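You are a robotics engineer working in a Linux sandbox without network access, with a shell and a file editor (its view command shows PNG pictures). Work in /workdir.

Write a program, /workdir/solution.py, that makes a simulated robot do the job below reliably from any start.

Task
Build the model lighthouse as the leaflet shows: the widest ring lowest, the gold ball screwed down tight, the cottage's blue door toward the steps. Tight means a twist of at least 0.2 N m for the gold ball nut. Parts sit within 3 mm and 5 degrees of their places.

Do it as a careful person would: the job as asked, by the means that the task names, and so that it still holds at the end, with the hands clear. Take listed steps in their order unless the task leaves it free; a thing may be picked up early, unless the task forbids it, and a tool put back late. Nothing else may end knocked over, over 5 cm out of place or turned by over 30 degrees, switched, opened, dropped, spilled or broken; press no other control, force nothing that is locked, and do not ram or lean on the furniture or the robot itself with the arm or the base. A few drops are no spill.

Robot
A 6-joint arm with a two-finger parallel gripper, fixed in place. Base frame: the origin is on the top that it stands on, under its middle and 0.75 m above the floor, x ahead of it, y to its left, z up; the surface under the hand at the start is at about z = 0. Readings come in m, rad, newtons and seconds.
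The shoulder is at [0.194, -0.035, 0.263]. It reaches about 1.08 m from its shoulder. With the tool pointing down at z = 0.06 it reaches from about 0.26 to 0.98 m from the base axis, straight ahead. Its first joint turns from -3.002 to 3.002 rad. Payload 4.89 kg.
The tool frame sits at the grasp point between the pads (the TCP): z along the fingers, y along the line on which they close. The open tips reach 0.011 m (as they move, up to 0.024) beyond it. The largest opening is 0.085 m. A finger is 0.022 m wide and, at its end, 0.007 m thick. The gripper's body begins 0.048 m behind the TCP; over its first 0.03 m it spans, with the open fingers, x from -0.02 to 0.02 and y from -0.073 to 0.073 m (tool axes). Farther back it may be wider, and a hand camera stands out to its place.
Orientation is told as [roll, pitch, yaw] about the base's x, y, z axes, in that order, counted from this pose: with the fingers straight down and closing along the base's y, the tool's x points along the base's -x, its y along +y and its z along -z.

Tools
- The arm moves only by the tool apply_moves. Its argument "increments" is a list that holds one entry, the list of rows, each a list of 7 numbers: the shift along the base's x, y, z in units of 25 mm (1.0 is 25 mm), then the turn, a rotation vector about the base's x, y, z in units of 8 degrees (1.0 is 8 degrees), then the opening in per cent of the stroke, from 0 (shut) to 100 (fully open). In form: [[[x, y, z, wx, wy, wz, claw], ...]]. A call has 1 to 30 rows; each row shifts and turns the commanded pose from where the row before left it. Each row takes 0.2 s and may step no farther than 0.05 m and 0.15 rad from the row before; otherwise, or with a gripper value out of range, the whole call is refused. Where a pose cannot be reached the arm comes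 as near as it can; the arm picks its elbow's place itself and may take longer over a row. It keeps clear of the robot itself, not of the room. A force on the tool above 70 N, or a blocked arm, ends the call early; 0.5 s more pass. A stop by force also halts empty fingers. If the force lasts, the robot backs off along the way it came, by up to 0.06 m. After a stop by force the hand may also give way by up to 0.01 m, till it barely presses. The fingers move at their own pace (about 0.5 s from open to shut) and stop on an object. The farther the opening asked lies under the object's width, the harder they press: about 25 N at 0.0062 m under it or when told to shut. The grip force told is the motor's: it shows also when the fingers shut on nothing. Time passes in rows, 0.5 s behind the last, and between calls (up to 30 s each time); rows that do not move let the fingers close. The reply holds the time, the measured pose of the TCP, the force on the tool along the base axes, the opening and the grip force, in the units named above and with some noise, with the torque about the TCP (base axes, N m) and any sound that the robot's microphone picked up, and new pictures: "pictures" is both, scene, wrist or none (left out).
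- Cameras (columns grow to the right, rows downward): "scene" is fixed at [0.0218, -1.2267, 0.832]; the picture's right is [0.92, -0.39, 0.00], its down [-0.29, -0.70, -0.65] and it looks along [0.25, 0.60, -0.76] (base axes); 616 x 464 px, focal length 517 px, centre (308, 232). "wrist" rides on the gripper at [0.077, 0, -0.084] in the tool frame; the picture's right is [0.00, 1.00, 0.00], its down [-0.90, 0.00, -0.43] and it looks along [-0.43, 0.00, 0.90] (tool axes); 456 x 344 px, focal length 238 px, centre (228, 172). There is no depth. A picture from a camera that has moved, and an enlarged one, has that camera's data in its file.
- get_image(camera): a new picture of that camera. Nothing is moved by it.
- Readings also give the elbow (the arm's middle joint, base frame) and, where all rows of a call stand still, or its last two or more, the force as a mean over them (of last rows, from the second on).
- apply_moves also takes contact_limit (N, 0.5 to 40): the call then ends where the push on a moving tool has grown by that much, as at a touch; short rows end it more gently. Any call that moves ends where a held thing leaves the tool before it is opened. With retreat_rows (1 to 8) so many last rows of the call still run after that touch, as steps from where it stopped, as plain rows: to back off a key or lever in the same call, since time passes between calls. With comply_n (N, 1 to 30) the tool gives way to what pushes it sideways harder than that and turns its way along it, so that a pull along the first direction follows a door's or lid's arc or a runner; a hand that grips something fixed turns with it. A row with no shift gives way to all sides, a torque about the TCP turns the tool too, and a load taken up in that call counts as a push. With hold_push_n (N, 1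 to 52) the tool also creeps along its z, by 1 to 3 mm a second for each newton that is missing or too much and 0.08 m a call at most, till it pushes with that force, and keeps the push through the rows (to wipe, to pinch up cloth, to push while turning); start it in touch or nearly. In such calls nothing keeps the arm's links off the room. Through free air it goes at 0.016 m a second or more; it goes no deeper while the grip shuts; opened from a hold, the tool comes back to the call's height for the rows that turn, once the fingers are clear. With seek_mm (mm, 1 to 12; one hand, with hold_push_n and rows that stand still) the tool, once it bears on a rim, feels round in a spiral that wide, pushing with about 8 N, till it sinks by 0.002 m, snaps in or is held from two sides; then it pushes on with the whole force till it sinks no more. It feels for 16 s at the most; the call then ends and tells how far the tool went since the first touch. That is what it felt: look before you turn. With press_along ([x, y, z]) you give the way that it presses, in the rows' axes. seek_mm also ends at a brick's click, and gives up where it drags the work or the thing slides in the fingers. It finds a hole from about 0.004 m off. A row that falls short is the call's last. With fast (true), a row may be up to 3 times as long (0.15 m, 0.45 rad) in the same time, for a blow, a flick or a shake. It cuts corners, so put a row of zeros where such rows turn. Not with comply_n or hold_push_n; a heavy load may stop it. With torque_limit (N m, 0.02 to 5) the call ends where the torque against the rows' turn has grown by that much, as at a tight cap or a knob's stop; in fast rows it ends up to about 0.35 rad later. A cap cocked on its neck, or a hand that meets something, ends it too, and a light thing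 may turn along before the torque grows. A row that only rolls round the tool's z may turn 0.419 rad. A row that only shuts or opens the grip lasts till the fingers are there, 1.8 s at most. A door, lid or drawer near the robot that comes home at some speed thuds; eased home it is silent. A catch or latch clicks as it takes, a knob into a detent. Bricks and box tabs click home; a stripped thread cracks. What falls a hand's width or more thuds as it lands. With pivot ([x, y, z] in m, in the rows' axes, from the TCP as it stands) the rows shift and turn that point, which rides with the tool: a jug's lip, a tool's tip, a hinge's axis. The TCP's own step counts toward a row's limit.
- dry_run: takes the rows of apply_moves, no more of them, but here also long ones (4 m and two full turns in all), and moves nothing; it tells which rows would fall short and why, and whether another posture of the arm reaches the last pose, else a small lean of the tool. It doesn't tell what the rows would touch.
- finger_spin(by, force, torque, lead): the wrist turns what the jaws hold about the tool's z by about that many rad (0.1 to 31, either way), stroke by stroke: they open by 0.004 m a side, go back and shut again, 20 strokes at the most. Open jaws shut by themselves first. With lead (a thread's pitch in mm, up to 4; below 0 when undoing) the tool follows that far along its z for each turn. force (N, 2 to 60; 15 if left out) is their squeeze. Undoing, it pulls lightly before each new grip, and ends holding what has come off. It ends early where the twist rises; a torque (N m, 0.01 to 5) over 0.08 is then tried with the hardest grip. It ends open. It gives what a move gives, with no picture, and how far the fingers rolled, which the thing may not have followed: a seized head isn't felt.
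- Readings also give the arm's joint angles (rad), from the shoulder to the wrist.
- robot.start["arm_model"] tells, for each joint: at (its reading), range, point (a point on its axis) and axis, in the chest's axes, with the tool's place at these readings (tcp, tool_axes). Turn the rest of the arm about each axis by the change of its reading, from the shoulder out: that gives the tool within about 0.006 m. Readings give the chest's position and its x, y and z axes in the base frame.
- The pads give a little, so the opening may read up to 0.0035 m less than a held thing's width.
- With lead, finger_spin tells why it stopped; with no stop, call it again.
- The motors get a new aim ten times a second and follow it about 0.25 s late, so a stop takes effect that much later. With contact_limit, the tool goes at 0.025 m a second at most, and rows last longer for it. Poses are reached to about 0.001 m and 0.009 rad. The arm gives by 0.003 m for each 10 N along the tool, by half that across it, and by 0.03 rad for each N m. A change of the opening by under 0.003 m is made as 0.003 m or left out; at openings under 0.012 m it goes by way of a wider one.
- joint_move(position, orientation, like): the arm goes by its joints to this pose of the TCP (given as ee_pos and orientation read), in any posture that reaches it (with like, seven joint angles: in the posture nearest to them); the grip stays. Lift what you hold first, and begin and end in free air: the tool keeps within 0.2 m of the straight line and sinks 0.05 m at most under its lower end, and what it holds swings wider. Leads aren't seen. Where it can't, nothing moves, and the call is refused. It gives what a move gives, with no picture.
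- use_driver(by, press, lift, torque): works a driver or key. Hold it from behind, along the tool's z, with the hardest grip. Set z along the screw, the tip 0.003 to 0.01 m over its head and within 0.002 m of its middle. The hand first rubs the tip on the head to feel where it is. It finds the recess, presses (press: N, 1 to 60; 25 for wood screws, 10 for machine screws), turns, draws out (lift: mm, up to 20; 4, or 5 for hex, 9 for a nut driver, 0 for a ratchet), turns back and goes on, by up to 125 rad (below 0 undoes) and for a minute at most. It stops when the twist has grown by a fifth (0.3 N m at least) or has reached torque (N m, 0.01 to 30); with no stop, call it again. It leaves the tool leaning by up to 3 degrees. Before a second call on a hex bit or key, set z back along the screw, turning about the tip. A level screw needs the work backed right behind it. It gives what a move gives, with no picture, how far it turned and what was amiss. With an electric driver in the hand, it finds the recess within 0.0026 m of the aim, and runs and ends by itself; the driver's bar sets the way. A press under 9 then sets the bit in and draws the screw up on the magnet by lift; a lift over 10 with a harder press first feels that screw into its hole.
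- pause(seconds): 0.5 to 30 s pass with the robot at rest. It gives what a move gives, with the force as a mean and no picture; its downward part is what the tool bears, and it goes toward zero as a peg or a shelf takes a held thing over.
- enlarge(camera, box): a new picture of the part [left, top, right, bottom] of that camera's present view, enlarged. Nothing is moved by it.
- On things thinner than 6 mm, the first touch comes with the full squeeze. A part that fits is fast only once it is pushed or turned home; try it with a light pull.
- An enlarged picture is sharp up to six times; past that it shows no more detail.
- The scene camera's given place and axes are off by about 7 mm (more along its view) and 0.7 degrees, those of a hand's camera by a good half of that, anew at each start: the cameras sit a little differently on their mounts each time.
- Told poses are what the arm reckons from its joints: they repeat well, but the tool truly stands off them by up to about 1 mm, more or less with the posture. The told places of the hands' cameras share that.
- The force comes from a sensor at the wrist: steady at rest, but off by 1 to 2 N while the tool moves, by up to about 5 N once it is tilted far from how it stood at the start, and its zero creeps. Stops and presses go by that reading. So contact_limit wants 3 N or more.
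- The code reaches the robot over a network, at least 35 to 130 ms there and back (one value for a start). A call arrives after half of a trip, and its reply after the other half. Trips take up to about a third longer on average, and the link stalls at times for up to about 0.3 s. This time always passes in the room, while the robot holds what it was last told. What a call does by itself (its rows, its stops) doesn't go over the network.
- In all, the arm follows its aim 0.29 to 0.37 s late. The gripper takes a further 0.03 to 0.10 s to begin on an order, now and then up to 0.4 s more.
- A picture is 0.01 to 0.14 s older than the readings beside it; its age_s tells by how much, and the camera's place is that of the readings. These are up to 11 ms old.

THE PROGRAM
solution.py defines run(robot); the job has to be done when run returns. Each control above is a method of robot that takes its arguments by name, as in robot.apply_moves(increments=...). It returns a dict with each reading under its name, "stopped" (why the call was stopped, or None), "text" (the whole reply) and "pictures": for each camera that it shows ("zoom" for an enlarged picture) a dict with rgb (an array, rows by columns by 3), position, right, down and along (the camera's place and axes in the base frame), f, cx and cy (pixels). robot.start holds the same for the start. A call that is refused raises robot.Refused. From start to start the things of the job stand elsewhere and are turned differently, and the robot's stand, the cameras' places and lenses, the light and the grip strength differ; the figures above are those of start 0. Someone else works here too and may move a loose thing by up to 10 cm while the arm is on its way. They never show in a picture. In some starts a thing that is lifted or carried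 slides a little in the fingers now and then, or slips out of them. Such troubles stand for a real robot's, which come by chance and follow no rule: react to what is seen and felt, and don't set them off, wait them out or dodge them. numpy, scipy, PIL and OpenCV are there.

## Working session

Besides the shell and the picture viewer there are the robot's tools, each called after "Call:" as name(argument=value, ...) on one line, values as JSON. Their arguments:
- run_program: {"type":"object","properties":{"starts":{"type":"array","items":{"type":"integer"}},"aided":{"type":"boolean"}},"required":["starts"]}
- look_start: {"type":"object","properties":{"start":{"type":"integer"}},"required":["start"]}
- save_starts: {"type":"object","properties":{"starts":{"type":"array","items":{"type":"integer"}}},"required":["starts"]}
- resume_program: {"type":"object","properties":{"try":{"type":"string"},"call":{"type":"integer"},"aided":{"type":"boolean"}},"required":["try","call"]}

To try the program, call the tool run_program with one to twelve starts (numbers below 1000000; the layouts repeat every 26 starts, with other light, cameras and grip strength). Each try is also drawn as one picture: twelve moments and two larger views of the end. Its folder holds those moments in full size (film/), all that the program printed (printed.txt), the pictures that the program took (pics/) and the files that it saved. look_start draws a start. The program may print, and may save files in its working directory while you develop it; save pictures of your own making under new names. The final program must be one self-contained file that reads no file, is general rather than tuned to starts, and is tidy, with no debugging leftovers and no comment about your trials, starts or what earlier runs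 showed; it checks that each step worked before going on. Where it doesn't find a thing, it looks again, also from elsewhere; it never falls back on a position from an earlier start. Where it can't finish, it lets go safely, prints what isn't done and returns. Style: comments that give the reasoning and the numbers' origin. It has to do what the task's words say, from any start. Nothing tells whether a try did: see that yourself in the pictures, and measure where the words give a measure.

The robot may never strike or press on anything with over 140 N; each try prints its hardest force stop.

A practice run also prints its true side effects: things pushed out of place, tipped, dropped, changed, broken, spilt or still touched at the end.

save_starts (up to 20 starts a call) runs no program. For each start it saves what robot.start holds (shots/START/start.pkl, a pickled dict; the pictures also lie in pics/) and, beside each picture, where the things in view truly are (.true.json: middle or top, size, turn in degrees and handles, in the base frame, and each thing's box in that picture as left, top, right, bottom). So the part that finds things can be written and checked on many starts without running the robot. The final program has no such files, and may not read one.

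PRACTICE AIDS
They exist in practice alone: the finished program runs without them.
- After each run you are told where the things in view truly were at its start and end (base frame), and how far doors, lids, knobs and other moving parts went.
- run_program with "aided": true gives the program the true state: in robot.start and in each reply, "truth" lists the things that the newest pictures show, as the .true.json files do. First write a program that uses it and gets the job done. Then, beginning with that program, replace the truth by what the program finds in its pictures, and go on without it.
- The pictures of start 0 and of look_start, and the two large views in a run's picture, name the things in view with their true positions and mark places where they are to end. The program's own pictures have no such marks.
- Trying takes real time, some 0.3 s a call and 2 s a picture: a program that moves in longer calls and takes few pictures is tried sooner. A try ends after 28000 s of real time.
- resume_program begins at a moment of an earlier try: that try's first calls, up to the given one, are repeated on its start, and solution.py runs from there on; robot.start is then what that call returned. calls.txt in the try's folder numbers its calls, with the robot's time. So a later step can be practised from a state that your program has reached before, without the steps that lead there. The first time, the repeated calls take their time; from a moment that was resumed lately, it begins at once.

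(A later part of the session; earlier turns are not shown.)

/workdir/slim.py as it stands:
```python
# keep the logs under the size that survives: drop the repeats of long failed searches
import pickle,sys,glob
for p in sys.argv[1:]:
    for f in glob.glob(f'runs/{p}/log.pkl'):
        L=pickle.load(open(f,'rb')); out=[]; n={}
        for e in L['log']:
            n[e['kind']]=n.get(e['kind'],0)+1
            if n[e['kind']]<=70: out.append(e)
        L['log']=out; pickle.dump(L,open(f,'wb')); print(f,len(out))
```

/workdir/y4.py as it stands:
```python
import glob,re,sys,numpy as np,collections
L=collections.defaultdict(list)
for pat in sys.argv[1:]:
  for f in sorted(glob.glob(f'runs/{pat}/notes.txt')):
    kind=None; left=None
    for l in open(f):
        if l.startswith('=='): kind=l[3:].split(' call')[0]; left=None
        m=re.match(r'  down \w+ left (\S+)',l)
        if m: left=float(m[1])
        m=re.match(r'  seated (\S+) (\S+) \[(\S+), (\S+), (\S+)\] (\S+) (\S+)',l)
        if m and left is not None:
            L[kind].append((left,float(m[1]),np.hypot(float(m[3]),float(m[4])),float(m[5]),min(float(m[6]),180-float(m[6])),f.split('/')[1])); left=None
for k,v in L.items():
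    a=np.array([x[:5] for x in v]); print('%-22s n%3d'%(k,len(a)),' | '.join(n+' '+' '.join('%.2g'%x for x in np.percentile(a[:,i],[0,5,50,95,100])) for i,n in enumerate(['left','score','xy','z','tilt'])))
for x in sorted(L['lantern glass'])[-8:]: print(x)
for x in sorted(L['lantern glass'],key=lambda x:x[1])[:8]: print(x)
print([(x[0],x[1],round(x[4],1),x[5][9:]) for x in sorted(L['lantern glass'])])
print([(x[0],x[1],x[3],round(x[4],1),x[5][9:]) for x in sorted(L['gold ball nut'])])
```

Call:
run_program(starts=[218,225,230,232,157,201,203,208,184,186,190,193], aided=true)

```text
start 218: the program ran to its end; ended at 1220 s after 524 calls; force stops 0; side effects: none; picture: runs/030_start218/film.png
truly, at the start (base frame, m): grey model rock middle [0.233, -0.633, 0.112], turned -81.0 degrees; widest white tower ring middle [0.409, -0.254, 0.021], turned 81.0 degrees; wide red tower ring middle [0.166, -0.357, 0.021], turned -115.0 degrees; middle white tower ring middle [0.433, -0.362, 0.019], turned 67.0 degrees; narrow red tower ring middle [0.317, -0.258, 0.021], turned 25.0 degrees; narrowest white tower ring middle [0.16, -0.257, 0.02], turned -147.0 degrees; gallery middle [0.319, -0.365, 0.016], turned -39.0 degrees; yellow lens middle [0.195, -0.791, 0.02], turned 127.0 degrees; lantern glass middle [0.259, -0.815, 0.024], turned 176.0 degrees; round red roof middle [0.32, -0.829, 0.019], turned -173.0 degrees; white cottage middle [0.428, -0.779, 0.021], turned 98.0 degrees; cottage roof middle [0.417, -0.883, 0.025], turned 24.0 degrees; gold ball nut middle [0.322, -0.887, 0.02], turned -135.0 degrees
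truly, at the end (base frame, m): grey model rock middle [0.318, -0.622, 0.112], turned -84.0 degrees; widest white tower ring middle [0.329, -0.576, 0.037], turned 4.0 degrees; wide red tower ring middle [0.329, -0.576, 0.063], turned -125.0 degrees; middle white tower ring middle [0.329, -0.576, 0.089], turned 26.0 degrees; narrow red tower ring middle [0.329, -0.576, 0.115], turned 0.0 degrees; narrowest white tower ring middle [0.33, -0.577, 0.141], turned -157.0 degrees; gallery middle [0.329, -0.577, 0.162], turned -53.0 degrees; lantern glass middle [0.33, -0.577, 0.175], turned -177.0 degrees; round red roof middle [0.33, -0.577, 0.201], turned -170.0 degrees; white cottage middle [0.339, -0.669, 0.039], turned -84.0 degrees; cottage roof middle [0.339, -0.669, 0.065], turned 96.0 degrees; gold ball nut middle [0.33, -0.576, 0.223], turned -143.0 degrees; lighthouse leaflet middle [0.57, -0.785, 0.133], turned -90.0 degrees; mosquito heater switch middle [0.51, -0.51, 0.025], turned to -7.0 degrees (shut -7.0, open 7.0); mosquito mat heater middle [0.558, -0.52, 0.028], turned -90.0 degrees; lighthouse parts board middle [0.3, -0.86, 0.004], turned -90.0 degrees
truly, parts that move: desk fan vanes turns from 0 (shut) to 180 (open) degrees: 0 at the start, 0 to 0 on the way, 0 at the end; mosquito heater switch turns from -7 (shut) to 7 (open) degrees: -7 at the start, -7 to -7 on the way, -7 at the end; desk fan speed dial turns from 0 (shut) to 120 (open) degrees: 0 at the start, 0 to 0 on the way, 0 at the end
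The lighthouse is built.
END call 524 t 1219.8

start 225: the program ran to its end; ended at 1197 s after 509 calls; force stops 0; side effects: none; picture: runs/030_start225/film.png
truly, at the start (base frame, m): grey model rock middle [0.184, -0.577, 0.112], turned 54.0 degrees; widest white tower ring middle [0.385, -0.226, 0.021], turned -90.0 degrees; wide red tower ring middle [0.194, -0.352, 0.021], turned 139.0 degrees; middle white tower ring middle [0.425, -0.328, 0.021], turned 166.0 degrees; narrow red tower ring middle [0.277, -0.244, 0.021], turned 177.0 degrees; narrowest white tower ring middle [0.165, -0.274, 0.02], turned -1.0 degrees; gallery middle [0.3, -0.314, 0.016], turned -90.0 degrees; yellow lens middle [0.196, -0.733, 0.009], turned 26.0 degrees; lantern glass middle [0.252, -0.888, 0.024], turned 109.0 degrees; round red roof middle [0.28, -0.805, 0.019], turned -180.0 degrees; white cottage middle [0.396, -0.811, 0.023], turned -2.0 degrees; cottage roof middle [0.393, -0.9, 0.025], turned -2.0 degrees; gold ball nut middle [0.312, -0.899, 0.02], turned -164.0 degrees; mosquito mat heater plug middle [0.688, -0.35, 0.15], turned -90.0 degrees; desk fan plug middle [0.688, -0.12, 0.15], turned -90.0 degrees; mosquito mat heater cord middle [0.646, -0.4, 0.027]
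truly, at the end (base frame, m): grey model rock middle [0.183, -0.577, 0.112], turned 54.0 degrees; widest white tower ring middle [0.143, -0.603, 0.037], turned -121.0 degrees; wide red tower ring middle [0.143, -0.603, 0.063], turned 127.0 degrees; middle white tower ring middle [0.143, -0.603, 0.089], turned 127.0 degrees; narrow red tower ring middle [0.142, -0.603, 0.115], turned 159.0 degrees; narrowest white tower ring middle [0.143, -0.603, 0.141], turned -21.0 degrees; gallery middle [0.143, -0.603, 0.162], turned -118.0 degrees; yellow lens middle [0.143, -0.603, 0.175], turned 63.0 degrees; lantern glass middle [0.143, -0.604, 0.175], turned 105.0 degrees; round red roof middle [0.142, -0.603, 0.201], turned 174.0 degrees; white cottage middle [0.199, -0.527, 0.039], turned 54.0 degrees; cottage roof middle [0.199, -0.527, 0.065], turned 54.0 degrees; gold ball nut middle [0.143, -0.603, 0.223], turned 133.0 degrees; lighthouse ring board middle [0.3, -0.27, 0.004], turned -90.0 degrees
truly, parts that move: desk fan vanes turns from 0 (shut) to 180 (open) degrees: 0 at the start, 0 to 0 on the way, 0 at the end; mosquito heater switch turns from -7 (shut) to 7 (open) degrees: -7 at the start, -7 to -7 on the way, -7 at the end; desk fan speed dial turns from 0 (shut) to 120 (open) degrees: 0 at the start, 0 to 0 on the way, 0 at the end
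The lighthouse is built.
END call 509 t 1196.6

start 230: the program ran to its end; ended at 1193 s after 498 calls; force stops 0; side effects: none; picture: runs/030_start230/film.png
truly, at the start (base frame, m): grey model rock middle [0.6, -0.326, 0.112], turned -132.0 degrees; widest white tower ring middle [0.482, 0.066, 0.021], turned 135.0 degrees; wide red tower ring middle [0.436, -0.141, 0.021], turned -167.0 degrees; middle white tower ring middle [0.577, -0.004, 0.021], turned -77.0 degrees; narrow red tower ring middle [0.423, -0.009, 0.021], turned -43.0 degrees; narrowest white tower ring middle [0.364, -0.071, 0.021], turned -43.0 degrees; gallery middle [0.487, -0.07, 0.016], turned -43.0 degrees; yellow lens middle [0.692, -0.442, 0.009], turned -138.0 degrees; lantern glass middle [0.841, -0.402, 0.024], turned 128.0 degrees; round red roof middle [0.787, -0.47, 0.019], turned 52.0 degrees; white cottage middle [0.873, -0.275, 0.02], turned -32.0 degrees; cottage roof middle [0.952, -0.378, 0.025], turned -175.0 degrees; gold ball nut middle [0.851, -0.5, 0.02], turned -41.0 degrees
truly, at the end (base frame, m): grey model rock middle [0.601, -0.325, 0.112], turned -132.0 degrees; widest white tower ring middle [0.643, -0.304, 0.037], turned 38.0 degrees; wide red tower ring middle [0.643, -0.304, 0.063], turned -144.0 degrees; middle white tower ring middle [0.643, -0.304, 0.089], turned -105.0 degrees; narrow red tower ring middle [0.643, -0.304, 0.115], turned -69.0 degrees; narrowest white tower ring middle [0.643, -0.304, 0.141], turned -43.0 degrees; gallery middle [0.644, -0.304, 0.162], turned -56.0 degrees; yellow lens middle [0.644, -0.304, 0.175], turned 159.0 degrees; lantern glass middle [0.644, -0.304, 0.175], turned 127.0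 degrees; round red roof middle [0.644, -0.304, 0.201], turned 63.0 degrees; white cottage middle [0.58, -0.373, 0.039], turned -132.0 degrees; cottage roof middle [0.58, -0.373, 0.065], turned -132.0 degrees; gold ball nut middle [0.643, -0.304, 0.223], turned -51.0 degrees; lighthouse parts board middle [0.856, -0.431, 0.004], turned -45.0 degrees; lighthouse leaflet middle [0.993, -0.188, 0.133], turned -45.0 degrees
truly, parts that move: mosquito heater switch turns from -7 (shut) to 7 (open) degrees: -7 at the start, -7 to -7 on the way, -7 at the end
The lighthouse is built.
END call 498 t 1192.7

start 232: the program ran to its end; ended at 1256 s after 497 calls; force stops 0; side effects: none; picture: runs/030_start232/film.png
truly, at the start (base frame, m): grey model rock middle [0.565, -0.266, 0.112], turned 100.0 degrees; widest white tower ring middle [0.481, 0.06, 0.021], turned -49.0 degrees; wide red tower ring middle [0.397, -0.126, 0.021], turned 176.0 degrees; middle white tower ring middle [0.572, -0.009, 0.021], turned -45.0 degrees; narrow red tower ring middle [0.417, 0.004, 0.021], turned -49.0 degrees; narrowest white tower ring middle [0.353, -0.051, 0.021], turned -49.0 degrees; gallery middle [0.484, -0.075, 0.016], turned -56.0 degrees; yellow lens middle [0.743, -0.481, 0.02], turned -12.0 degrees; lantern glass middle [0.766, -0.533, 0.021], turned 42.0 degrees; round red roof middle [0.822, -0.404, 0.019], turned -9.0 degrees; white cottage middle [0.862, -0.289, 0.023], turned 9.0 degrees; cottage roof middle [0.938, -0.382, 0.025], turned 49.0 degrees; gold ball nut middle [0.941, -0.288, 0.013], turned 175.0 degrees; mosquito mat heater plug middle [0.769, 0.204, 0.15], turned -45.0 degrees; desk fan plug middle [0.607,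 0.366, 0.15], turned -45.0 degrees; mosquito mat heater cord middle [0.775, 0.138, 0.027]
truly, at the end (base frame, m): grey model rock middle [0.564, -0.267, 0.112], turned 99.0 degrees; widest white tower ring middle [0.554, -0.313, 0.037], turned -77.0 degrees; wide red tower ring middle [0.554, -0.314, 0.063], turned -169.0 degrees; middle white tower ring middle [0.555, -0.313, 0.089], turned -79.0 degrees; narrow red tower ring middle [0.554, -0.314, 0.115], turned -85.0 degrees; narrowest white tower ring middle [0.555, -0.313, 0.141], turned -64.0 degrees; gallery middle [0.554, -0.314, 0.162], turned -81.0 degrees; yellow lens middle [0.554, -0.314, 0.175], turned -20.0 degrees; lantern glass middle [0.555, -0.314, 0.175], turned 82.0 degrees; round red roof middle [0.554, -0.314, 0.201], turned -16.0 degrees; white cottage middle [0.539, -0.221, 0.039], turned 99.0 degrees; cottage roof middle [0.54, -0.221, 0.065], turned 99.0 degrees; gold ball nut middle [0.554, -0.313, 0.223], turned -103.0 degrees; lighthouse ring board middle [0.446, -0.029, 0.004], turned -49.0 degrees; mosquito heater switch middle [0.757, -0.035, 0.025], turned to -7.0 degrees (shut -7.0, open 7.0)
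truly, parts that move: desk fan vanes turns from 0 (shut) to 180 (open) degrees: 0 at the start, 0 to 0 on the way, 0 at the end; mosquito heater switch turns from -7 (shut) to 7 (open) degrees: -7 at the start, -7 to -7 on the way, -7 at the end; desk fan speed dial turns from 0 (shut) to 120 (open) degrees: 0 at the start, 0 to 0 on the way, 0 at the end
The lighthouse is built.
END call 497 t 1255.7

start 157: the program ran to its end; ended at 1211 s after 497 calls; force stops 0; side effects: none; picture: runs/030_start157/film.png
truly, at the start (base frame, m): grey model rock middle [0.099, -0.668, 0.112], turned -136.0 degrees; widest white tower ring middle [0.31, -0.246, 0.021], turned 117.0 degrees; wide red tower ring middle [0.072, -0.379, 0.021], turned -101.0 degrees; middle white tower ring middle [0.335, -0.351, 0.019], turned 86.0 degrees; narrow red tower ring middle [0.196, -0.282, 0.021], turned -89.0 degrees; narrowest white tower ring middle [0.081, -0.298, 0.021], turned -32.0 degrees; gallery middle [0.197, -0.37, 0.016], turned -89.0 degrees; yellow lens middle [0.221, -0.947, 0.02], turned 178.0 degrees; lantern glass middle [0.11, -0.95, 0.024], turned -90.0 degrees; round red roof middle [0.178, -0.858, 0.019], turned -180.0 degrees; white cottage middle [0.29, -0.834, 0.023], turned -160.0 degrees; cottage roof middle [0.298, -0.937, 0.025], turned -86.0 degrees; gold ball nut middle [0.003, -0.896, 0.013], turned -100.0 degrees; lighthouse ring board middle [0.196, -0.326, 0.004], turned -89.0 degrees; mosquito heater switch middle [0.41, -0.56, 0.025], turned to -7.0 degrees (shut -7.0, open 7.0); mosquito mat heater plug middle [0.588, -0.4, 0.15], turned -90.0 degrees
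truly, at the end (base frame, m): grey model rock middle [0.102, -0.665, 0.112], turned -135.0 degrees; widest white tower ring middle [0.146, -0.646, 0.037], turned 145.0 degrees; wide red tower ring middle [0.146, -0.647, 0.063], turned -135.0 degrees; middle white tower ring middle [0.146, -0.646, 0.089], turned 52.0 degrees; narrow red tower ring middle [0.146, -0.646, 0.115], turned -86.0 degrees; narrowest white tower ring middle [0.146, -0.646, 0.141], turned -42.0 degrees; gallery middle [0.146, -0.647, 0.162], turned -96.0 degrees; yellow lens middle [0.146, -0.647, 0.175], turned 156.0 degrees; lantern glass middle [0.146, -0.647, 0.175], turned -79.0 degrees; round red roof middle [0.146, -0.646, 0.201], turned -171.0 degrees; white cottage middle [0.078, -0.712, 0.039], turned -136.0 degrees; cottage roof middle [0.079, -0.712, 0.065], turned 44.0 degrees; gold ball nut middle [0.146, -0.646, 0.223], turned -107.0 degrees
truly, parts that move: mosquito heater switch turns from -7 (shut) to 7 (open) degrees: -7 at the start, -7 to -7 on the way, -7 at the end; desk fan vanes turns from 0 (shut) to 180 (open) degrees: 0 at the start, 0 to 0 on the way, 0 at the end; desk fan speed dial turns from 0 (shut) to 120 (open) degrees: 0 at the start, 0 to 0 on the way, 0 at the end
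The lighthouse is built.
END call 497 t 1210.5

start 201: the program ran to its end; ended at 1219 s after 466 calls; force stops 0; side effects: none; picture: runs/030_start201/film.png
truly, at the start (base frame, m): grey model rock middle [0.156, -0.57, 0.112], turned 74.0 degrees; widest white tower ring middle [0.368, -0.175, 0.02], turned 1.0 degrees; wide red tower ring middle [0.153, -0.294, 0.021], turned -102.0 degrees; middle white tower ring middle [0.354, -0.371, 0.019], turned 110.0 degrees; narrow red tower ring middle [0.25, -0.226, 0.021], turned -90.0 degrees; narrowest white tower ring middle [0.314, -0.257, 0.021], turned 84.0 degrees; gallery middle [0.25, -0.314, 0.016], turned -90.0 degrees; yellow lens middle [0.142, -0.843, 0.02], turned 83.0 degrees; lantern glass middle [0.11, -0.793, 0.021], turned -129.0 degrees; round red roof middle [0.229, -0.793, 0.019], turned -52.0 degrees; white cottage middle [0.326, -0.756, 0.021], turned -100.0 degrees; cottage roof middle [0.362, -0.857, 0.025], turned 83.0 degrees; gold ball nut middle [0.301, -0.858, 0.02], turned -3.0 degrees; lighthouse ring board middle [0.25, -0.27, 0.004], turned -90.0 degrees; mosquito heater switch middle [0.46, -0.51, 0.025], turned to -7.0 degrees (shut -7.0, open 7.0); mosquito mat heater plug middle [0.638, -0.35, 0.15], turned -90.0 degrees
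truly, at the end (base frame, m): grey model rock middle [0.155, -0.571, 0.112], turned 74.0 degrees; widest white tower ring middle [0.127, -0.609, 0.037], turned -16.0 degrees; wide red tower ring middle [0.127, -0.609, 0.063], turned -91.0 degrees; middle white tower ring middle [0.126, -0.609, 0.089], turned 94.0 degrees; narrow red tower ring middle [0.126, -0.609, 0.115], turned -101.0 degrees; narrowest white tower ring middle [0.126, -0.609, 0.141], turned 53.0 degrees; gallery middle [0.126, -0.609, 0.162], turned -107.0 degrees; yellow lens middle [0.126, -0.609, 0.175], turned 91.0 degrees; lantern glass middle [0.126, -0.61, 0.175], turned -177.0 degrees; round red roof middle [0.126, -0.609, 0.201], turned -50.0 degrees; white cottage middle [0.153, -0.519, 0.039], turned 74.0 degrees; cottage roof middle [0.153, -0.52, 0.065], turned 74.0 degrees; gold ball nut middle [0.127, -0.609, 0.223], turned -18.0 degrees; lighthouse ring board middle [0.25, -0.27, 0.004], turned -90.0 degrees; lighthouse parts board middle [0.25, -0.86, 0.004], turned -90.0 degrees
truly, parts that move: mosquito heater switch turns from -7 (shut) to 7 (open) degrees: -7 at the start, -7 to -7 on the way, -7 at the end
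The lighthouse is built.
END call 466 t 1218.8

start 203: the program ran to its end; ended at 1177 s after 487 calls; force stops 0; side effects: none; picture: runs/030_start203/film.png
truly, at the start (base frame, m): grey model rock middle [0.258, -0.607, 0.112], turned 177.0 degrees; widest white tower ring middle [0.385, -0.276, 0.021], turned -90.0 degrees; wide red tower ring middle [0.192, -0.361, 0.021], turned -144.0 degrees; middle white tower ring middle [0.404, -0.353, 0.021], turned 179.0 degrees; narrow red tower ring middle [0.3, -0.276, 0.021], turned -90.0 degrees; narrowest white tower ring middle [0.215, -0.276, 0.021], turned -90.0 degrees; gallery middle [0.3, -0.364, 0.016], turned -90.0 degrees; yellow lens middle [0.363, -0.886, 0.02], turned 106.0 degrees; lantern glass middle [0.256, -0.951, 0.024], turned 22.0 degrees; round red roof middle [0.273, -0.865, 0.019], turned 106.0 degrees; white cottage middle [0.392, -0.813, 0.022], turned -157.0 degrees; cottage roof middle [0.443, -0.92, 0.021], turned 85.0 degrees; gold ball nut middle [0.174, -0.883, 0.02], turned 128.0 degrees; lighthouse ring board middle [0.3, -0.32, 0.004], turned -90.0 degrees
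truly, at the end (base frame, m): grey model rock middle [0.262, -0.607, 0.112], turned 175.0 degrees; widest white tower ring middle [0.305, -0.628, 0.037], turned -40.0 degrees; white cottage middle [0.211, -0.62, 0.039], turned 175.0 degrees; cottage roof middle [0.211, -0.62, 0.065], turned -5.0 degrees; lighthouse parts board middle [0.3, -0.91, 0.004], turned -90.0 degrees
truly, parts that move: mosquito heater switch turns from -7 (shut) to 7 (open) degrees: -7 at the start, -7 to -7 on the way, -7 at the end; desk fan speed dial turns from 0 (shut) to 120 (open) degrees: 0 at the start, 0 to 0 on the way, 0 at the end
The lighthouse is built.
END call 487 t 1176.9

start 208: the program ran to its end; ended at 1058 s after 454 calls; force stops 0; side effects: none; picture: runs/030_start208/film.png
truly, at the start (base frame, m): grey model rock middle [0.221, -0.579, 0.112], turned -135.0 degrees; widest white tower ring middle [0.381, -0.253, 0.019], turned 5.0 degrees; wide red tower ring middle [0.129, -0.361, 0.021], turned 100.0 degrees; middle white tower ring middle [0.389, -0.364, 0.019], turned 175.0 degrees; narrow red tower ring middle [0.241, -0.274, 0.021], turned -83.0 degrees; narrowest white tower ring middle [0.156, -0.283, 0.021], turned -83.0 degrees; gallery middle [0.251, -0.361, 0.016], turned -83.0 degrees; yellow lens middle [0.156, -0.891, 0.02], turned 176.0 degrees; lantern glass middle [0.169, -0.934, 0.024], turned -83.0 degrees; round red roof middle [0.21, -0.845, 0.019], turned -136.0 degrees; white cottage middle [0.332, -0.826, 0.023], turned 7.0 degrees; cottage roof middle [0.336, -0.893, 0.025], turned 130.0 degrees; gold ball nut middle [0.127, -0.811, 0.02], turned -145.0 degrees; lighthouse parts board middle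 [0.253, -0.883, 0.004], turned -83.0 degrees
truly, at the end (base frame, m): grey model rock middle [0.222, -0.578, 0.112], turned -135.0 degrees; widest white tower ring middle [0.265, -0.559, 0.037], turned -62.0 degrees; wide red tower ring middle [0.265, -0.559, 0.063], turned 90.0 degrees; middle white tower ring middle [0.265, -0.559, 0.089], turned 154.0 degrees; narrow red tower ring middle [0.265, -0.559, 0.115], turned -85.0 degrees; narrowest white tower ring middle [0.265, -0.559, 0.141], turned -73.0 degrees; gallery middle [0.265, -0.559, 0.162], turned -97.0 degrees; yellow lens middle [0.265, -0.559, 0.175], turned -176.0 degrees; lantern glass middle [0.265, -0.559, 0.175], turned -75.0 degrees; round red roof middle [0.266, -0.559, 0.201], turned -135.0 degrees; white cottage middle [0.2, -0.625, 0.039], turned -135.0 degrees; cottage roof middle [0.2, -0.626, 0.065], turned -135.0 degrees; gold ball nut middle [0.266, -0.559, 0.223], turned -132.0 degrees; lighthouse parts board middle [0.253, -0.883, 0.004], turned -83.0 degrees; lighthouse leaflet middle [0.52, -0.835, 0.133], turned -90.0 degrees; mosquito heater switch middle [0.46, -0.56, 0.025], turned to -7.0 degrees (shut -7.0, open 7.0)
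truly, parts that move: desk fan vanes turns from 0 (shut) to 180 (open) degrees: 0 at the start, 0 to 0 on the way, 0 at the end; mosquito heater switch turns from -7 (shut) to 7 (open) degrees: -7 at the start, -7 to -7 on the way, -7 at the end; desk fan speed dial turns from 0 (shut) to 120 (open) degrees: 0 at the start, 0 to 0 on the way, 0 at the end
The lighthouse is built.
END call 454 t 1057.6

start 184: the program ran to its end; ended at 1385 s after 657 calls; force stops 0; side effects: none; picture: runs/030_start184/film.png
truly, at the start (base frame, m): grey model rock middle [0.269, -0.598, 0.112], turned 103.0 degrees; widest white tower ring middle [0.423, -0.23, 0.021], turned 71.0 degrees; wide red tower ring middle [0.215, -0.314, 0.021], turned -90.0 degrees; middle white tower ring middle [0.396, -0.338, 0.021], turned -89.0 degrees; narrow red tower ring middle [0.3, -0.226, 0.021], turned -90.0 degrees; narrowest white tower ring middle [0.234, -0.23, 0.021], turned 138.0 degrees; gallery middle [0.3, -0.314, 0.016], turned -90.0 degrees; yellow lens middle [0.231, -0.85, 0.02], turned 5.0 degrees; lantern glass middle [0.21, -0.9, 0.024], turned -90.0 degrees; round red roof middle [0.306, -0.792, 0.019], turned 11.0 degrees; white cottage middle [0.411, -0.833, 0.023], turned 53.0 degrees; cottage roof middle [0.176, -0.833, 0.025], turned 8.0 degrees; gold ball nut middle [0.29, -0.862, 0.02], turned -137.0 degrees; mosquito mat heater plug middle [0.688, -0.35, 0.15], turned -90.0 degrees; desk fan plug middle [0.688, -0.12, 0.15], turned -90.0 degrees; mosquito mat heater cord middle [0.646, -0.4, 0.027]
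truly, at the end (base frame, m): grey model rock middle [0.361, -0.612, 0.112], turned 108.0 degrees; widest white tower ring middle [0.358, -0.659, 0.037], turned -14.0 degrees; wide red tower ring middle [0.359, -0.659, 0.063], turned -23.0 degrees; middle white tower ring middle [0.358, -0.66, 0.089], turned -101.0 degrees; narrow red tower ring middle [0.358, -0.659, 0.115], turned -119.0 degrees; narrowest white tower ring middle [0.359, -0.66, 0.141], turned 135.0 degrees; gallery middle [0.358, -0.66, 0.162], turned -92.0 degrees; yellow lens middle [0.358, -0.66, 0.175], turned 27.0 degrees; lantern glass middle [0.359, -0.661, 0.175], turned -66.0 degrees; round red roof middle [0.358, -0.66, 0.201], turned 32.0 degrees; white cottage middle [0.329, -0.57, 0.039], turned 108.0 degrees; cottage roof middle [0.329, -0.569, 0.065], turned 108.0 degrees; gold ball nut middle [0.358, -0.659, 0.223], turned -133.0 degrees; mosquito heater switch middle [0.51, -0.51, 0.025], turned to -7.0 degrees (shut -7.0, open 7.0); mosquito mat heater middle [0.558, -0.52, 0.028], turned -90.0 degrees; lighthouse ring board middle [0.3, -0.27, 0.004], turned -90.0 degrees
truly, parts that move: desk fan vanes turns from 0 (shut) to 180 (open) degrees: 0 at the start, 0 to 0 on the way, 0 at the end; mosquito heater switch turns from -7 (shut) to 7 (open) degrees: -7 at the start, -7 to -7 on the way, -7 at the end; desk fan speed dial turns from 0 (shut) to 120 (open) degrees: 0 at the start, 0 to 0 on the way, 0 at the end
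Trouble with the round roof: it did not go down onto its seat.
The lighthouse is built.
END call 657 t 1384.7

start 186: the program ran to its end; ended at 1619 s after 720 calls; force stops 0; side effects: none; picture: runs/030_start186/film.png
truly, at the start (base frame, m): grey model rock middle [0.241, -0.538, 0.112], turned 176.0 degrees; widest white tower ring middle [0.439, -0.19, 0.019], turned -152.0 degrees; wide red tower ring middle [0.159, -0.358, 0.019], turned 100.0 degrees; middle white tower ring middle [0.428, -0.328, 0.021], turned -15.0 degrees; narrow red tower ring middle [0.3, -0.226, 0.021], turned -90.0 degrees; narrowest white tower ring middle [0.215, -0.226, 0.021], turned -90.0 degrees; gallery middle [0.3, -0.314, 0.016], turned -90.0 degrees; yellow lens middle [0.393, -0.832, 0.02], turned 13.0 degrees; lantern glass middle [0.175, -0.864, 0.024], turned -164.0 degrees; round red roof middle [0.269, -0.782, 0.019], turned 174.0 degrees; white cottage middle [0.342, -0.808, 0.023], turned -92.0 degrees; cottage roof middle [0.363, -0.899, 0.025], turned -2.0 degrees; gold ball nut middle [0.475, -0.794, 0.013], turned 104.0 degrees
truly, at the end (base frame, m): grey model rock middle [0.242, -0.538, 0.112], turned 176.0 degrees; white cottage middle [0.191, -0.552, 0.039], turned 176.0 degrees; cottage roof middle [0.19, -0.552, 0.065], turned -4.0 degrees; lighthouse parts board middle [0.28, -0.854, 0.004], turned -92.0 degrees
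truly, parts that move: mosquito heater switch turns from -7 (shut) to 7 (open) degrees: -7 at the start, -7 to -7 on the way, -7 at the end; desk fan speed dial turns from 0 (shut) to 120 (open) degrees: 0 at the start, 0 to 0 on the way, 0 at the end
Trouble with the middle white ring: it slipped out of the fingers.
Trouble with the middle white ring: it slipped out of the fingers.
Trouble with the gold ball nut: it slipped out of the fingers.
Trouble with the gold ball nut: it slipped out of the fingers.
The lighthouse is built.
END call 720 t 1618.9

start 190: the program ran to its end; ended at 1244 s after 574 calls; force stops 0; side effects: none; picture: runs/030_start190/film.png
truly, at the start (base frame, m): grey model rock middle [0.096, -0.641, 0.112], turned -30.0 degrees; widest white tower ring middle [0.299, -0.223, 0.021], turned -150.0 degrees; wide red tower ring middle [0.098, -0.405, 0.021], turned 134.0 degrees; middle white tower ring middle [0.294, -0.385, 0.021], turned 7.0 degrees; narrow red tower ring middle [0.191, -0.271, 0.021], turned -85.0 degrees; narrowest white tower ring middle [0.12, -0.287, 0.021], turned 163.0 degrees; gallery middle [0.199, -0.358, 0.016], turned -85.0 degrees; yellow lens middle [0.216, -0.815, 0.02], turned 169.0 degrees; lantern glass middle [0.097, -0.882, 0.024], turned 172.0 degrees; round red roof middle [0.17, -0.927, 0.019], turned -97.0 degrees; white cottage middle [0.272, -0.826, 0.023], turned 149.0 degrees; cottage roof middle [0.271, -0.927, 0.025], turned 5.0 degrees; gold ball nut middle [0.067, -0.823, 0.02], turned 111.0 degrees; lighthouse ring board middle [0.195, -0.314, 0.004], turned -85.0 degrees; mosquito heater switch middle [0.41, -0.56, 0.025], turned to -7.0 degrees (shut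 -7.0, open 7.0); mosquito mat heater middle [0.458, -0.57, 0.028], turned -90.0 degrees
truly, at the end (base frame, m): grey model rock middle [0.096, -0.64, 0.112], turned -30.0 degrees; widest white tower ring middle [0.066, -0.603, 0.037], turned 73.0 degrees; wide red tower ring middle [0.066, -0.603, 0.063], turned 157.0 degrees; middle white tower ring middle [0.066, -0.603, 0.089], turned -24.0 degrees; narrow red tower ring middle [0.066, -0.603, 0.115], turned -94.0 degrees; narrowest white tower ring middle [0.066, -0.603, 0.141], turned 151.0 degrees; gallery middle [0.066, -0.603, 0.162], turned -106.0 degrees; yellow lens middle [0.066, -0.602, 0.175], turned 157.0 degrees; lantern glass middle [0.065, -0.602, 0.175], turned 167.0 degrees; round red roof middle [0.066, -0.603, 0.201], turned -98.0 degrees; white cottage middle [0.147, -0.65, 0.039], turned -30.0 degrees; cottage roof middle [0.148, -0.65, 0.065], turned -30.0 degrees; gold ball nut middle [0.066, -0.603, 0.223], turned -58.0 degrees; lighthouse parts board middle [0.183, -0.893, 0.004], turned -85.0 degrees; lighthouse leaflet middle [0.473, -0.839, 0.133], turned -90.0 degrees
truly, parts that move: mosquito heater switch turns from -7 (shut) to 7 (open) degrees: -7 at the start, -7 to -7 on the way, -7 at the end
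The lighthouse is built.
END call 574 t 1244.5

start 193: the program ran to its end; ended at 1155 s after 528 calls; force stops 0; side effects: none; picture: runs/030_start193/film.png
truly, at the start (base frame, m): grey model rock middle [0.242, -0.615, 0.112], turned -106.0 degrees; widest white tower ring middle [0.415, -0.266, 0.021], turned 23.0 degrees; wide red tower ring middle [0.194, -0.419, 0.02], turned -166.0 degrees; middle white tower ring middle [0.406, -0.4, 0.021], turned 59.0 degrees; narrow red tower ring middle [0.292, -0.276, 0.021], turned -89.0 degrees; narrowest white tower ring middle [0.207, -0.278, 0.021], turned -89.0 degrees; gallery middle [0.294, -0.364, 0.016], turned -89.0 degrees; yellow lens middle [0.19, -0.876, 0.02], turned 8.0 degrees; lantern glass middle [0.185, -0.948, 0.024], turned 86.0 degrees; round red roof middle [0.303, -0.889, 0.019], turned 20.0 degrees; white cottage middle [0.429, -0.833, 0.021], turned -49.0 degrees; cottage roof middle [0.419, -0.919, 0.025], turned 104.0 degrees; gold ball nut middle [0.143, -0.768, 0.013], turned 37.0 degrees; lighthouse ring board middle [0.293, -0.32, 0.004], turned -89.0 degrees; mosquito heater switch middle [0.51, -0.56, 0.025], turned to -7.0 degrees (shut -7.0, open 7.0); lighthouse parts board middle [0.3, -0.91, 0.004], turned -90.0 degrees
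truly, at the end (base frame, m): grey model rock middle [0.242, -0.614, 0.112], turned -106.0 degrees; widest white tower ring middle [0.271, -0.577, 0.037], turned -2.0 degrees; wide red tower ring middle [0.271, -0.576, 0.063], turned -151.0 degrees; middle white tower ring middle [0.27, -0.576, 0.089], turned 59.0 degrees; narrow red tower ring middle [0.27, -0.576, 0.115], turned -100.0 degrees; gallery middle [0.271, -0.576, 0.162], turned -91.0 degrees; lantern glass middle [0.272, -0.575, 0.175], turned 90.0 degrees; round red roof middle [0.271, -0.576, 0.201], turned 18.0 degrees; white cottage middle [0.245, -0.666, 0.039], turned -106.0 degrees; cottage roof middle [0.244, -0.665, 0.065], turned -106.0 degrees; gold ball nut middle [0.271, -0.576, 0.223], turned -155.0 degrees; lighthouse parts board middle [0.3, -0.91, 0.004], turned -90.0 degrees
truly, parts that move: mosquito heater switch turns from -7 (shut) to 7 (open) degrees: -7 at the start, -7 to -7 on the way, -7 at the end
The lighthouse is built.
END call 528 t 1154.5
```

```bash
cd /workdir && python3 slim.py '030_*' >/dev/null; grep -c "seek" runs/030_*/notes.txt | tr '\n' ' '; echo; grep -h "seek" runs/030_*/notes.txt | cut -c1-40 | sort | uniq -c; grep -n "held aside\|MISHAP\|heard\|rock again" runs/030_*/notes.txt | cut -c1-150; python3 y4.py '030_*' | grep -v "^(" | cut -c1-330; for r in runs/030_*; do grep -c "^==" $r/notes.txt; done | tr '\n' ' '
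```

```text
runs/030_start157/notes.txt:5 runs/030_start184/notes.txt:4 runs/030_start186/notes.txt:5 runs/030_start190/notes.txt:2 runs/030_start193/notes.txt:4 runs/030_start201/notes.txt:2 runs/030_start203/notes.txt:5 runs/030_start208/notes.txt:3 runs/030_start218/notes.txt:5 runs/030_start225/notes.txt:6 runs/030_start230/notes.txt:1 runs/030_start232/notes.txt:1 
      1    seek  [-0.2, -0.5, 0.9]
      1    seek  [-0.3, 0.9, 0.0]
      1    seek  [-0.5, 0.6, 0.2]
      1    seek  [-0.6, -0.1, 1.1]
      1    seek  [-0.6, -0.5, -1.8]
      1    seek  [-0.7, -0.5, -2.1]
      1    seek  [-0.9, 0.3, 0.6]
      1    seek  [-1.3, 2.7, -0.2]
      1    seek  [-1.4, 0.3, 1.3]
      1    seek  [-1.7, 0.0, 1.2]
      1    seek  [0.0, 0.1, 0.9]
      1    seek  [0.1, -0.7, 1.0]
      1    seek  [0.1, 0.1, -0.1]
      1    seek  [0.2, -1.4, -0.7]
      1    seek  [0.3, 1.6, 0.9]
      1    seek  [0.3, 1.9, -2.2]
      1    seek  [0.4, -0.5, 0.2]
      1    seek  [0.4, 1.2, -0.3]
      1    seek  [0.5, -0.4, 0.1]
      1    seek  [0.6, 1.0, 1.1]
      1    seek  [0.7, 0.9, 0.7]
      1    seek  [1.0, -0.2, 1.0]
      1    seek  [1.0, -1.5, 0.1]
      1    seek  [1.1, 0.6, 0.4]
      1    seek  [1.4, -3.2, 0.8]
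      1    seek  [1.4, 0.2, 0.7]
      1    seek  [1.7, -1.2, 2.8]
      1    seek  [1.8, -1.1, 2.8]
      1    seek  [2.0, -0.1, 0.5]
     14    seek it sank and bears again, or is h
runs/030_start184/notes.txt:3:rock again [357.9, -656.7, 0.0] 107.91
runs/030_start184/notes.txt:263:MISHAP call 562 it did not go down onto its seat
runs/030_start186/notes.txt:124:MISHAP call 243 it slipped out of the fingers
runs/030_start186/notes.txt:136:MISHAP call 263 it slipped out of the fingers
runs/030_start186/notes.txt:310:MISHAP call 626 it slipped out of the fingers
runs/030_start186/notes.txt:320:MISHAP call 646 it slipped out of the fingers
runs/030_start190/notes.txt:213:   held aside 4.0 1 [1.8, 3.0, 1.4]
runs/030_start218/notes.txt:3:rock again [327.6, -572.6, -0.0] -83.83
cottage                n 12 left 0.1 0.16 0.5 1.2 1.3 | score 0.79 0.8 0.86 0.87 0.88 | xy 0.2 0.32 0.91 1.5 1.5 | z -0.2 0.02 0.3 0.54 0.6 | tilt 0.07 0.076 0.22 0.41 0.5
cottage roof           n 12 left 0.4 0.51 0.8 1.2 1.3 | score 0.68 0.7 0.76 0.87 0.88 | xy 0.14 0.17 0.67 1.3 1.4 | z -0.2 -0.15 0.25 0.54 0.6 | tilt 0.04 0.045 0.23 0.53 0.65
widest white ring      n 12 left 0.1 0.21 0.7 1.2 1.4 | score 0.76 0.77 0.8 0.85 0.87 | xy 0.22 0.27 0.69 1.8 1.9 | z 0.2 0.2 0.6 0.94 1 | tilt 0.12 0.16 0.42 0.51 0.51
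wide red ring          n 12 left -0.3 -0.3 0.4 0.7 0.7 | score 0.69 0.7 0.77 0.81 0.84 | xy 0.14 0.19 0.66 1.5 1.6 | z -0.9 -0.79 -0.2 0.24 0.3 | tilt 0.27 0.31 0.63 0.81 0.83
middle white ring      n 12 left 0.4 0.46 0.8 1 1.1 | score 0.75 0.76 0.79 0.82 0.84 | xy 0.1 0.21 0.74 1.2 1.5 | z 0.6 0.6 0.8 1.3 1.3 | tilt 0.27 0.29 0.59 0.7 0.71
narrow red ring        n 12 left -0.9 -0.79 -0 0.7 0.7 | score 0.67 0.68 0.74 0.77 0.79 | xy 0.36 0.41 0.77 1.6 2 | z -1 -0.72 -0.15 0.34 0.4 | tilt 0.55 0.57 0.82 1.1 1.1
narrowest white ring   n 12 left 0.4 0.51 1 1.8 2.1 | score 0.74 0.75 0.8 0.84 0.84 | xy 0.95 0.98 1.8 2.2 2.3 | z 0.3 0.41 0.65 1 1.1 | tilt 0.4 0.44 0.66 0.85 0.97
gallery                n 12 left 0.3 0.3 0.95 1.2 1.3 | score 0.52 0.53 0.57 0.61 0.63 | xy 0.1 0.21 0.57 1.1 1.2 | z 0.1 0.1 0.45 0.79 0.9 | tilt 0.08 0.091 0.22 0.35 0.39
lens                   n 12 left 0.6 0.66 0.95 1.6 1.7 | score 0.71 0.72 0.76 0.82 0.82 | xy 0.58 0.6 1.2 2.2 2.4 | z 0.6 0.6 0.9 1.1 1.2 | tilt 0.16 0.18 0.31 0.46 0.48
lantern glass          n 12 left 0.2 0.36 0.95 2.8 3.3 | score 0.48 0.49 0.52 0.57 0.59 | xy 0.71 0.86 1.5 3.7 5.1 | z 0.6 0.6 1.1 1.7 1.9 | tilt 0.09 0.19 0.45 0.54 0.57
round roof             n 12 left 0 0.17 0.6 1.1 1.2 | score 0.66 0.68 0.73 0.77 0.78 | xy 0.22 0.27 1.1 1.6 1.8 | z 0.1 0.1 0.4 0.74 0.8 | tilt 0.31 0.35 0.73 1.3 1.3
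gold ball nut          n 12 left -1.1 -0.82 -0.1 1.4 1.6 | score 0.67 0.68 0.73 0.78 0.79 | xy 1 1 2.2 3.6 4.4 | z -1.2 -0.54 1.4 2 2.1 | tilt 0.33 0.34 1.2 2.8 3.1
[(0.2, 0.49, 0.3, '157'), (0.5, 0.48, 0.5, '225'), (0.6, 0.53, 0.4, '218'), (0.7, 0.49, 0.4, '203'), (0.8, 0.55, 0.5, '208'), (0.9, 0.52, 0.6, '193'), (1.0, 0.54, 0.3, '186'), (1.2, 0.51, 0.4, '230'), (1.4, 0.51, 0.1, '184'), (2.0, 0.5, 0.5, '232'), (2.4, 0.53, 0.5, '201'), (3.3, 0.59, 0.5, '190')]
[(-1.1, 0.67, 1.4, 0.3, '184'), (-0.6, 0.7, 0.5, 2.5, '193'), (-0.4, 0.68, -1.2, 3.1, '203'), (-0.2, 0.73, 2.1, 0.7, '225'), (-0.1, 0.74, 1.3, 1.7, '230'), (-0.1, 0.74, 1.4, 1.2, '201'), (-0.1, 0.79, 1.4, 1.2, '157'), (0.1, 0.72, 0.0, 0.3, '218'), (0.5, 0.78, 0.4, 1.2, '208'), (0.7, 0.73, 1.9, 0.9, '232'), (1.2, 0.73, 1.3, 1.5, 
12 12 12 12 12 12 12 12 12 12 12 12 
```

```bash
cd /workdir && awk '/== round roof/,/== gold/' runs/030_start184/notes.txt | grep -v "spot\|scan" | cut -c1-150 | head -60
```

```text
== round roof call 484 t 960.0
inspect round roof 0.78 [306.1, -792.4, 18.8] tilt 0.0 [0.5, 0.1, -0.5]
   vs truth [0.1, -0.4, -0.2] tilt 0
plan round roof 0.9 0.0 lean 0 tip [0.0, 0.0, 2.0] flaw 0.30 cost 0.36 open 12
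  before 0.85 1.0 [0.4, 0.0, 0.2] 0.2
  shut 47.5 48.0 39.4 [0.2, -0.7, -0.1] [-0.0, 0.1, -0.2]
  first 0.74 [0.4, -0.4, -0.5] [-0.1 -0.3 -0. ]
  hold 0.69 0.69 [0.2, -0.1, 0.1] across 0.2 turned 0.04 opening 47.5
  sight 0.77 1.0 [-0.4, -1.3, -1.9] 0.0 [1.8, 0.8, -0.1]
HOOK miss [0.2, 2.2]
  hold 0.68 0.68 [0.1, 0.1, 0.1] across 0.2 turned 0.04 opening 47.5
  hold 0.59 0.77 [0.5, 0.1, 0.3] across 0.5 turned 0.37 opening 47.5
  down True left 31.4 [-0.3, -0.2] [0.5, -0.2, -0.1] 47.2
  hold 0.2 0.76 [0.6, 0.3, -0.4] across 0.4 turned 8.05 opening 47.2
   probe 1.4 0 [-0.7, 1.3, 0.4] [0.1, -0.6, 0.9] True
   probe 1.4 1 [1.0, -1.0, 1.7] [0.0, -0.5, -0.1] True
   probe 1.4 2 [-1.3, 0.4, 0.2] [0.7, 0.0, 0.4] True
   probe 1.4 3 [1.8, 0.0, 1.7] [0.2, 0.0, 0.2] True
   probe 1.4 4 [-0.9, -1.6, 0.9] [0.6, 0.2, -1.0] True
   probe 1.4 5 [0.6, 0.9, 0.9] [-0.2, -0.3, 0.2] True
   probe 2.7 0 [-0.9, 2.3, 0.5] [0.4, -0.2, 0.3] True
   probe 2.7 1 [0.8, -1.9, 1.9] [0.0, 0.3, 0.3] True
   probe 2.7 2 [-1.8, 1.0, 0.1] [0.8, -0.2, 0.3] True
   probe 2.7 3 [1.7, -1.3, 1.9] [-0.1, -0.1, 0.3] True
   probe 2.7 4 [-2.2, -0.4, 0.3] [0.7, -0.4, 0.1] True
   probe 2.7 5 [2.6, 0.7, 1.7] [-0.2, -0.5, 0.0] True
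   probe 2.7 6 [-1.0, -2.3, 1.2] [0.6, 1.1, 0.2] True
   probe 2.7 7 [0.7, 2.3, 1.1] [0.0, -0.5, 0.6] True
   probe 4.0 0 [-1.7, 3.8, 0.3] [0.5, -0.2, 0.5] True
   probe 4.0 1 [2.1, -3.6, 2.4] [0.1, 0.6, 0.2] True
   probe 4.0 2 [-3.4, 2.0, 0.2] [0.6, 0.0, 0.5] True
   probe 4.0 3 [2.7, -1.9, 2.1] [0.0, 0.2, 0.2] True
   probe 4.0 4 [-3.8, 0.5, 0.9] [0.0, 0.0, 0.7] True
   probe 4.0 5 [4.2, -0.7, 2.0] [0.1, -0.3, 0.7] True
   probe 4.0 6 [-4.2, -1.3, 1.3] [0.7, 0.0, 0.2] True
   probe 4.0 7 [3.7, 1.5, 1.4] [0.1, -0.1, 0.4] True
   probe 4.0 8 [-2.5, -3.3, 1.7] [-0.2, 0.1, 0.5] True
   probe 4.0 9 [3.2, 2.7, 1.2] [0.3, -0.8, 0.8] True
   probe 4.0 10 [-1.3, -3.8, 1.9] [0.9, 0.2, 0.8] True
   probe 4.0 11 [1.0, 4.2, 0.7] [0.1, -0.4, 0.7] True
MISHAP call 562 it did not go down onto its seat
  hold 0.27 0.84 [0.7, -0.2, 0.4] across 0.8 turned 3.59 opening 46.4
  set down [0.3, 0.3, 0.4] [-0.4, -0.2, 1.4]
inspect round roof 0.83 [177.4, -423.4, 10.7] tilt 0.0 [0.2, -0.2, -0.5]
   vs truth [0.4, -0.4, -0.3] tilt 0
plan round roof 0.9 0.0 lean 0 tip [0.0, 0.0, 2.0] flaw 0.30 cost 0.41 open 12
  before 0.85 1.0 [-0.1, 0.0, 0.4] 0.06
  shut 46.4 48.0 31.3 [0.3, 0.1, 0.0] [0.3, 0.1, 0.2]
  first 0.77 [0.3, -0.2, -0.7] [-0.4 -0.6  0. ]
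  hold 0.78 0.78 [0.0, -0.0, 0.1] across 0.1 turned 0.03 opening 46.4
  sight 0.73 1.0 [-0.4, -1.5, -1.8] 0.0 [1.5, 0.9, -0.2]
HOOK miss [-1.7, 1.4]
  hold 0.82 0.82 [-0.1, -0.0, -0.0] across 0.1 turned 0.03 opening 46.4
  hold 0.78 0.78 [0.1, 0.0, 0.1] across 0.1 turned 0.01 opening 46.4
  down True left 32.6 [-0.2, -0.3] [-0.1, 0.1, 0.7] 46.4
  hold 0.75 0.75 [0.1, 0.0, 0.1] across 0.2 turned 0.01 opening 46.4
   probe 1.4 0 [-0.2, 1.3, 0.2] [0.2, 0.1, 0.8] True
   probe 1.4 1 [0.1, -0.6, 0.2] [0.2, 0.1, 0.7] True
   probe 1.4 2 [-1.3, 0.0, 0.1] [0.2, 0.2, 0.3] True
   probe 1.4 3 [1.7, -0.5, -5.0] [0.2, 0.3, 0.1] False
```

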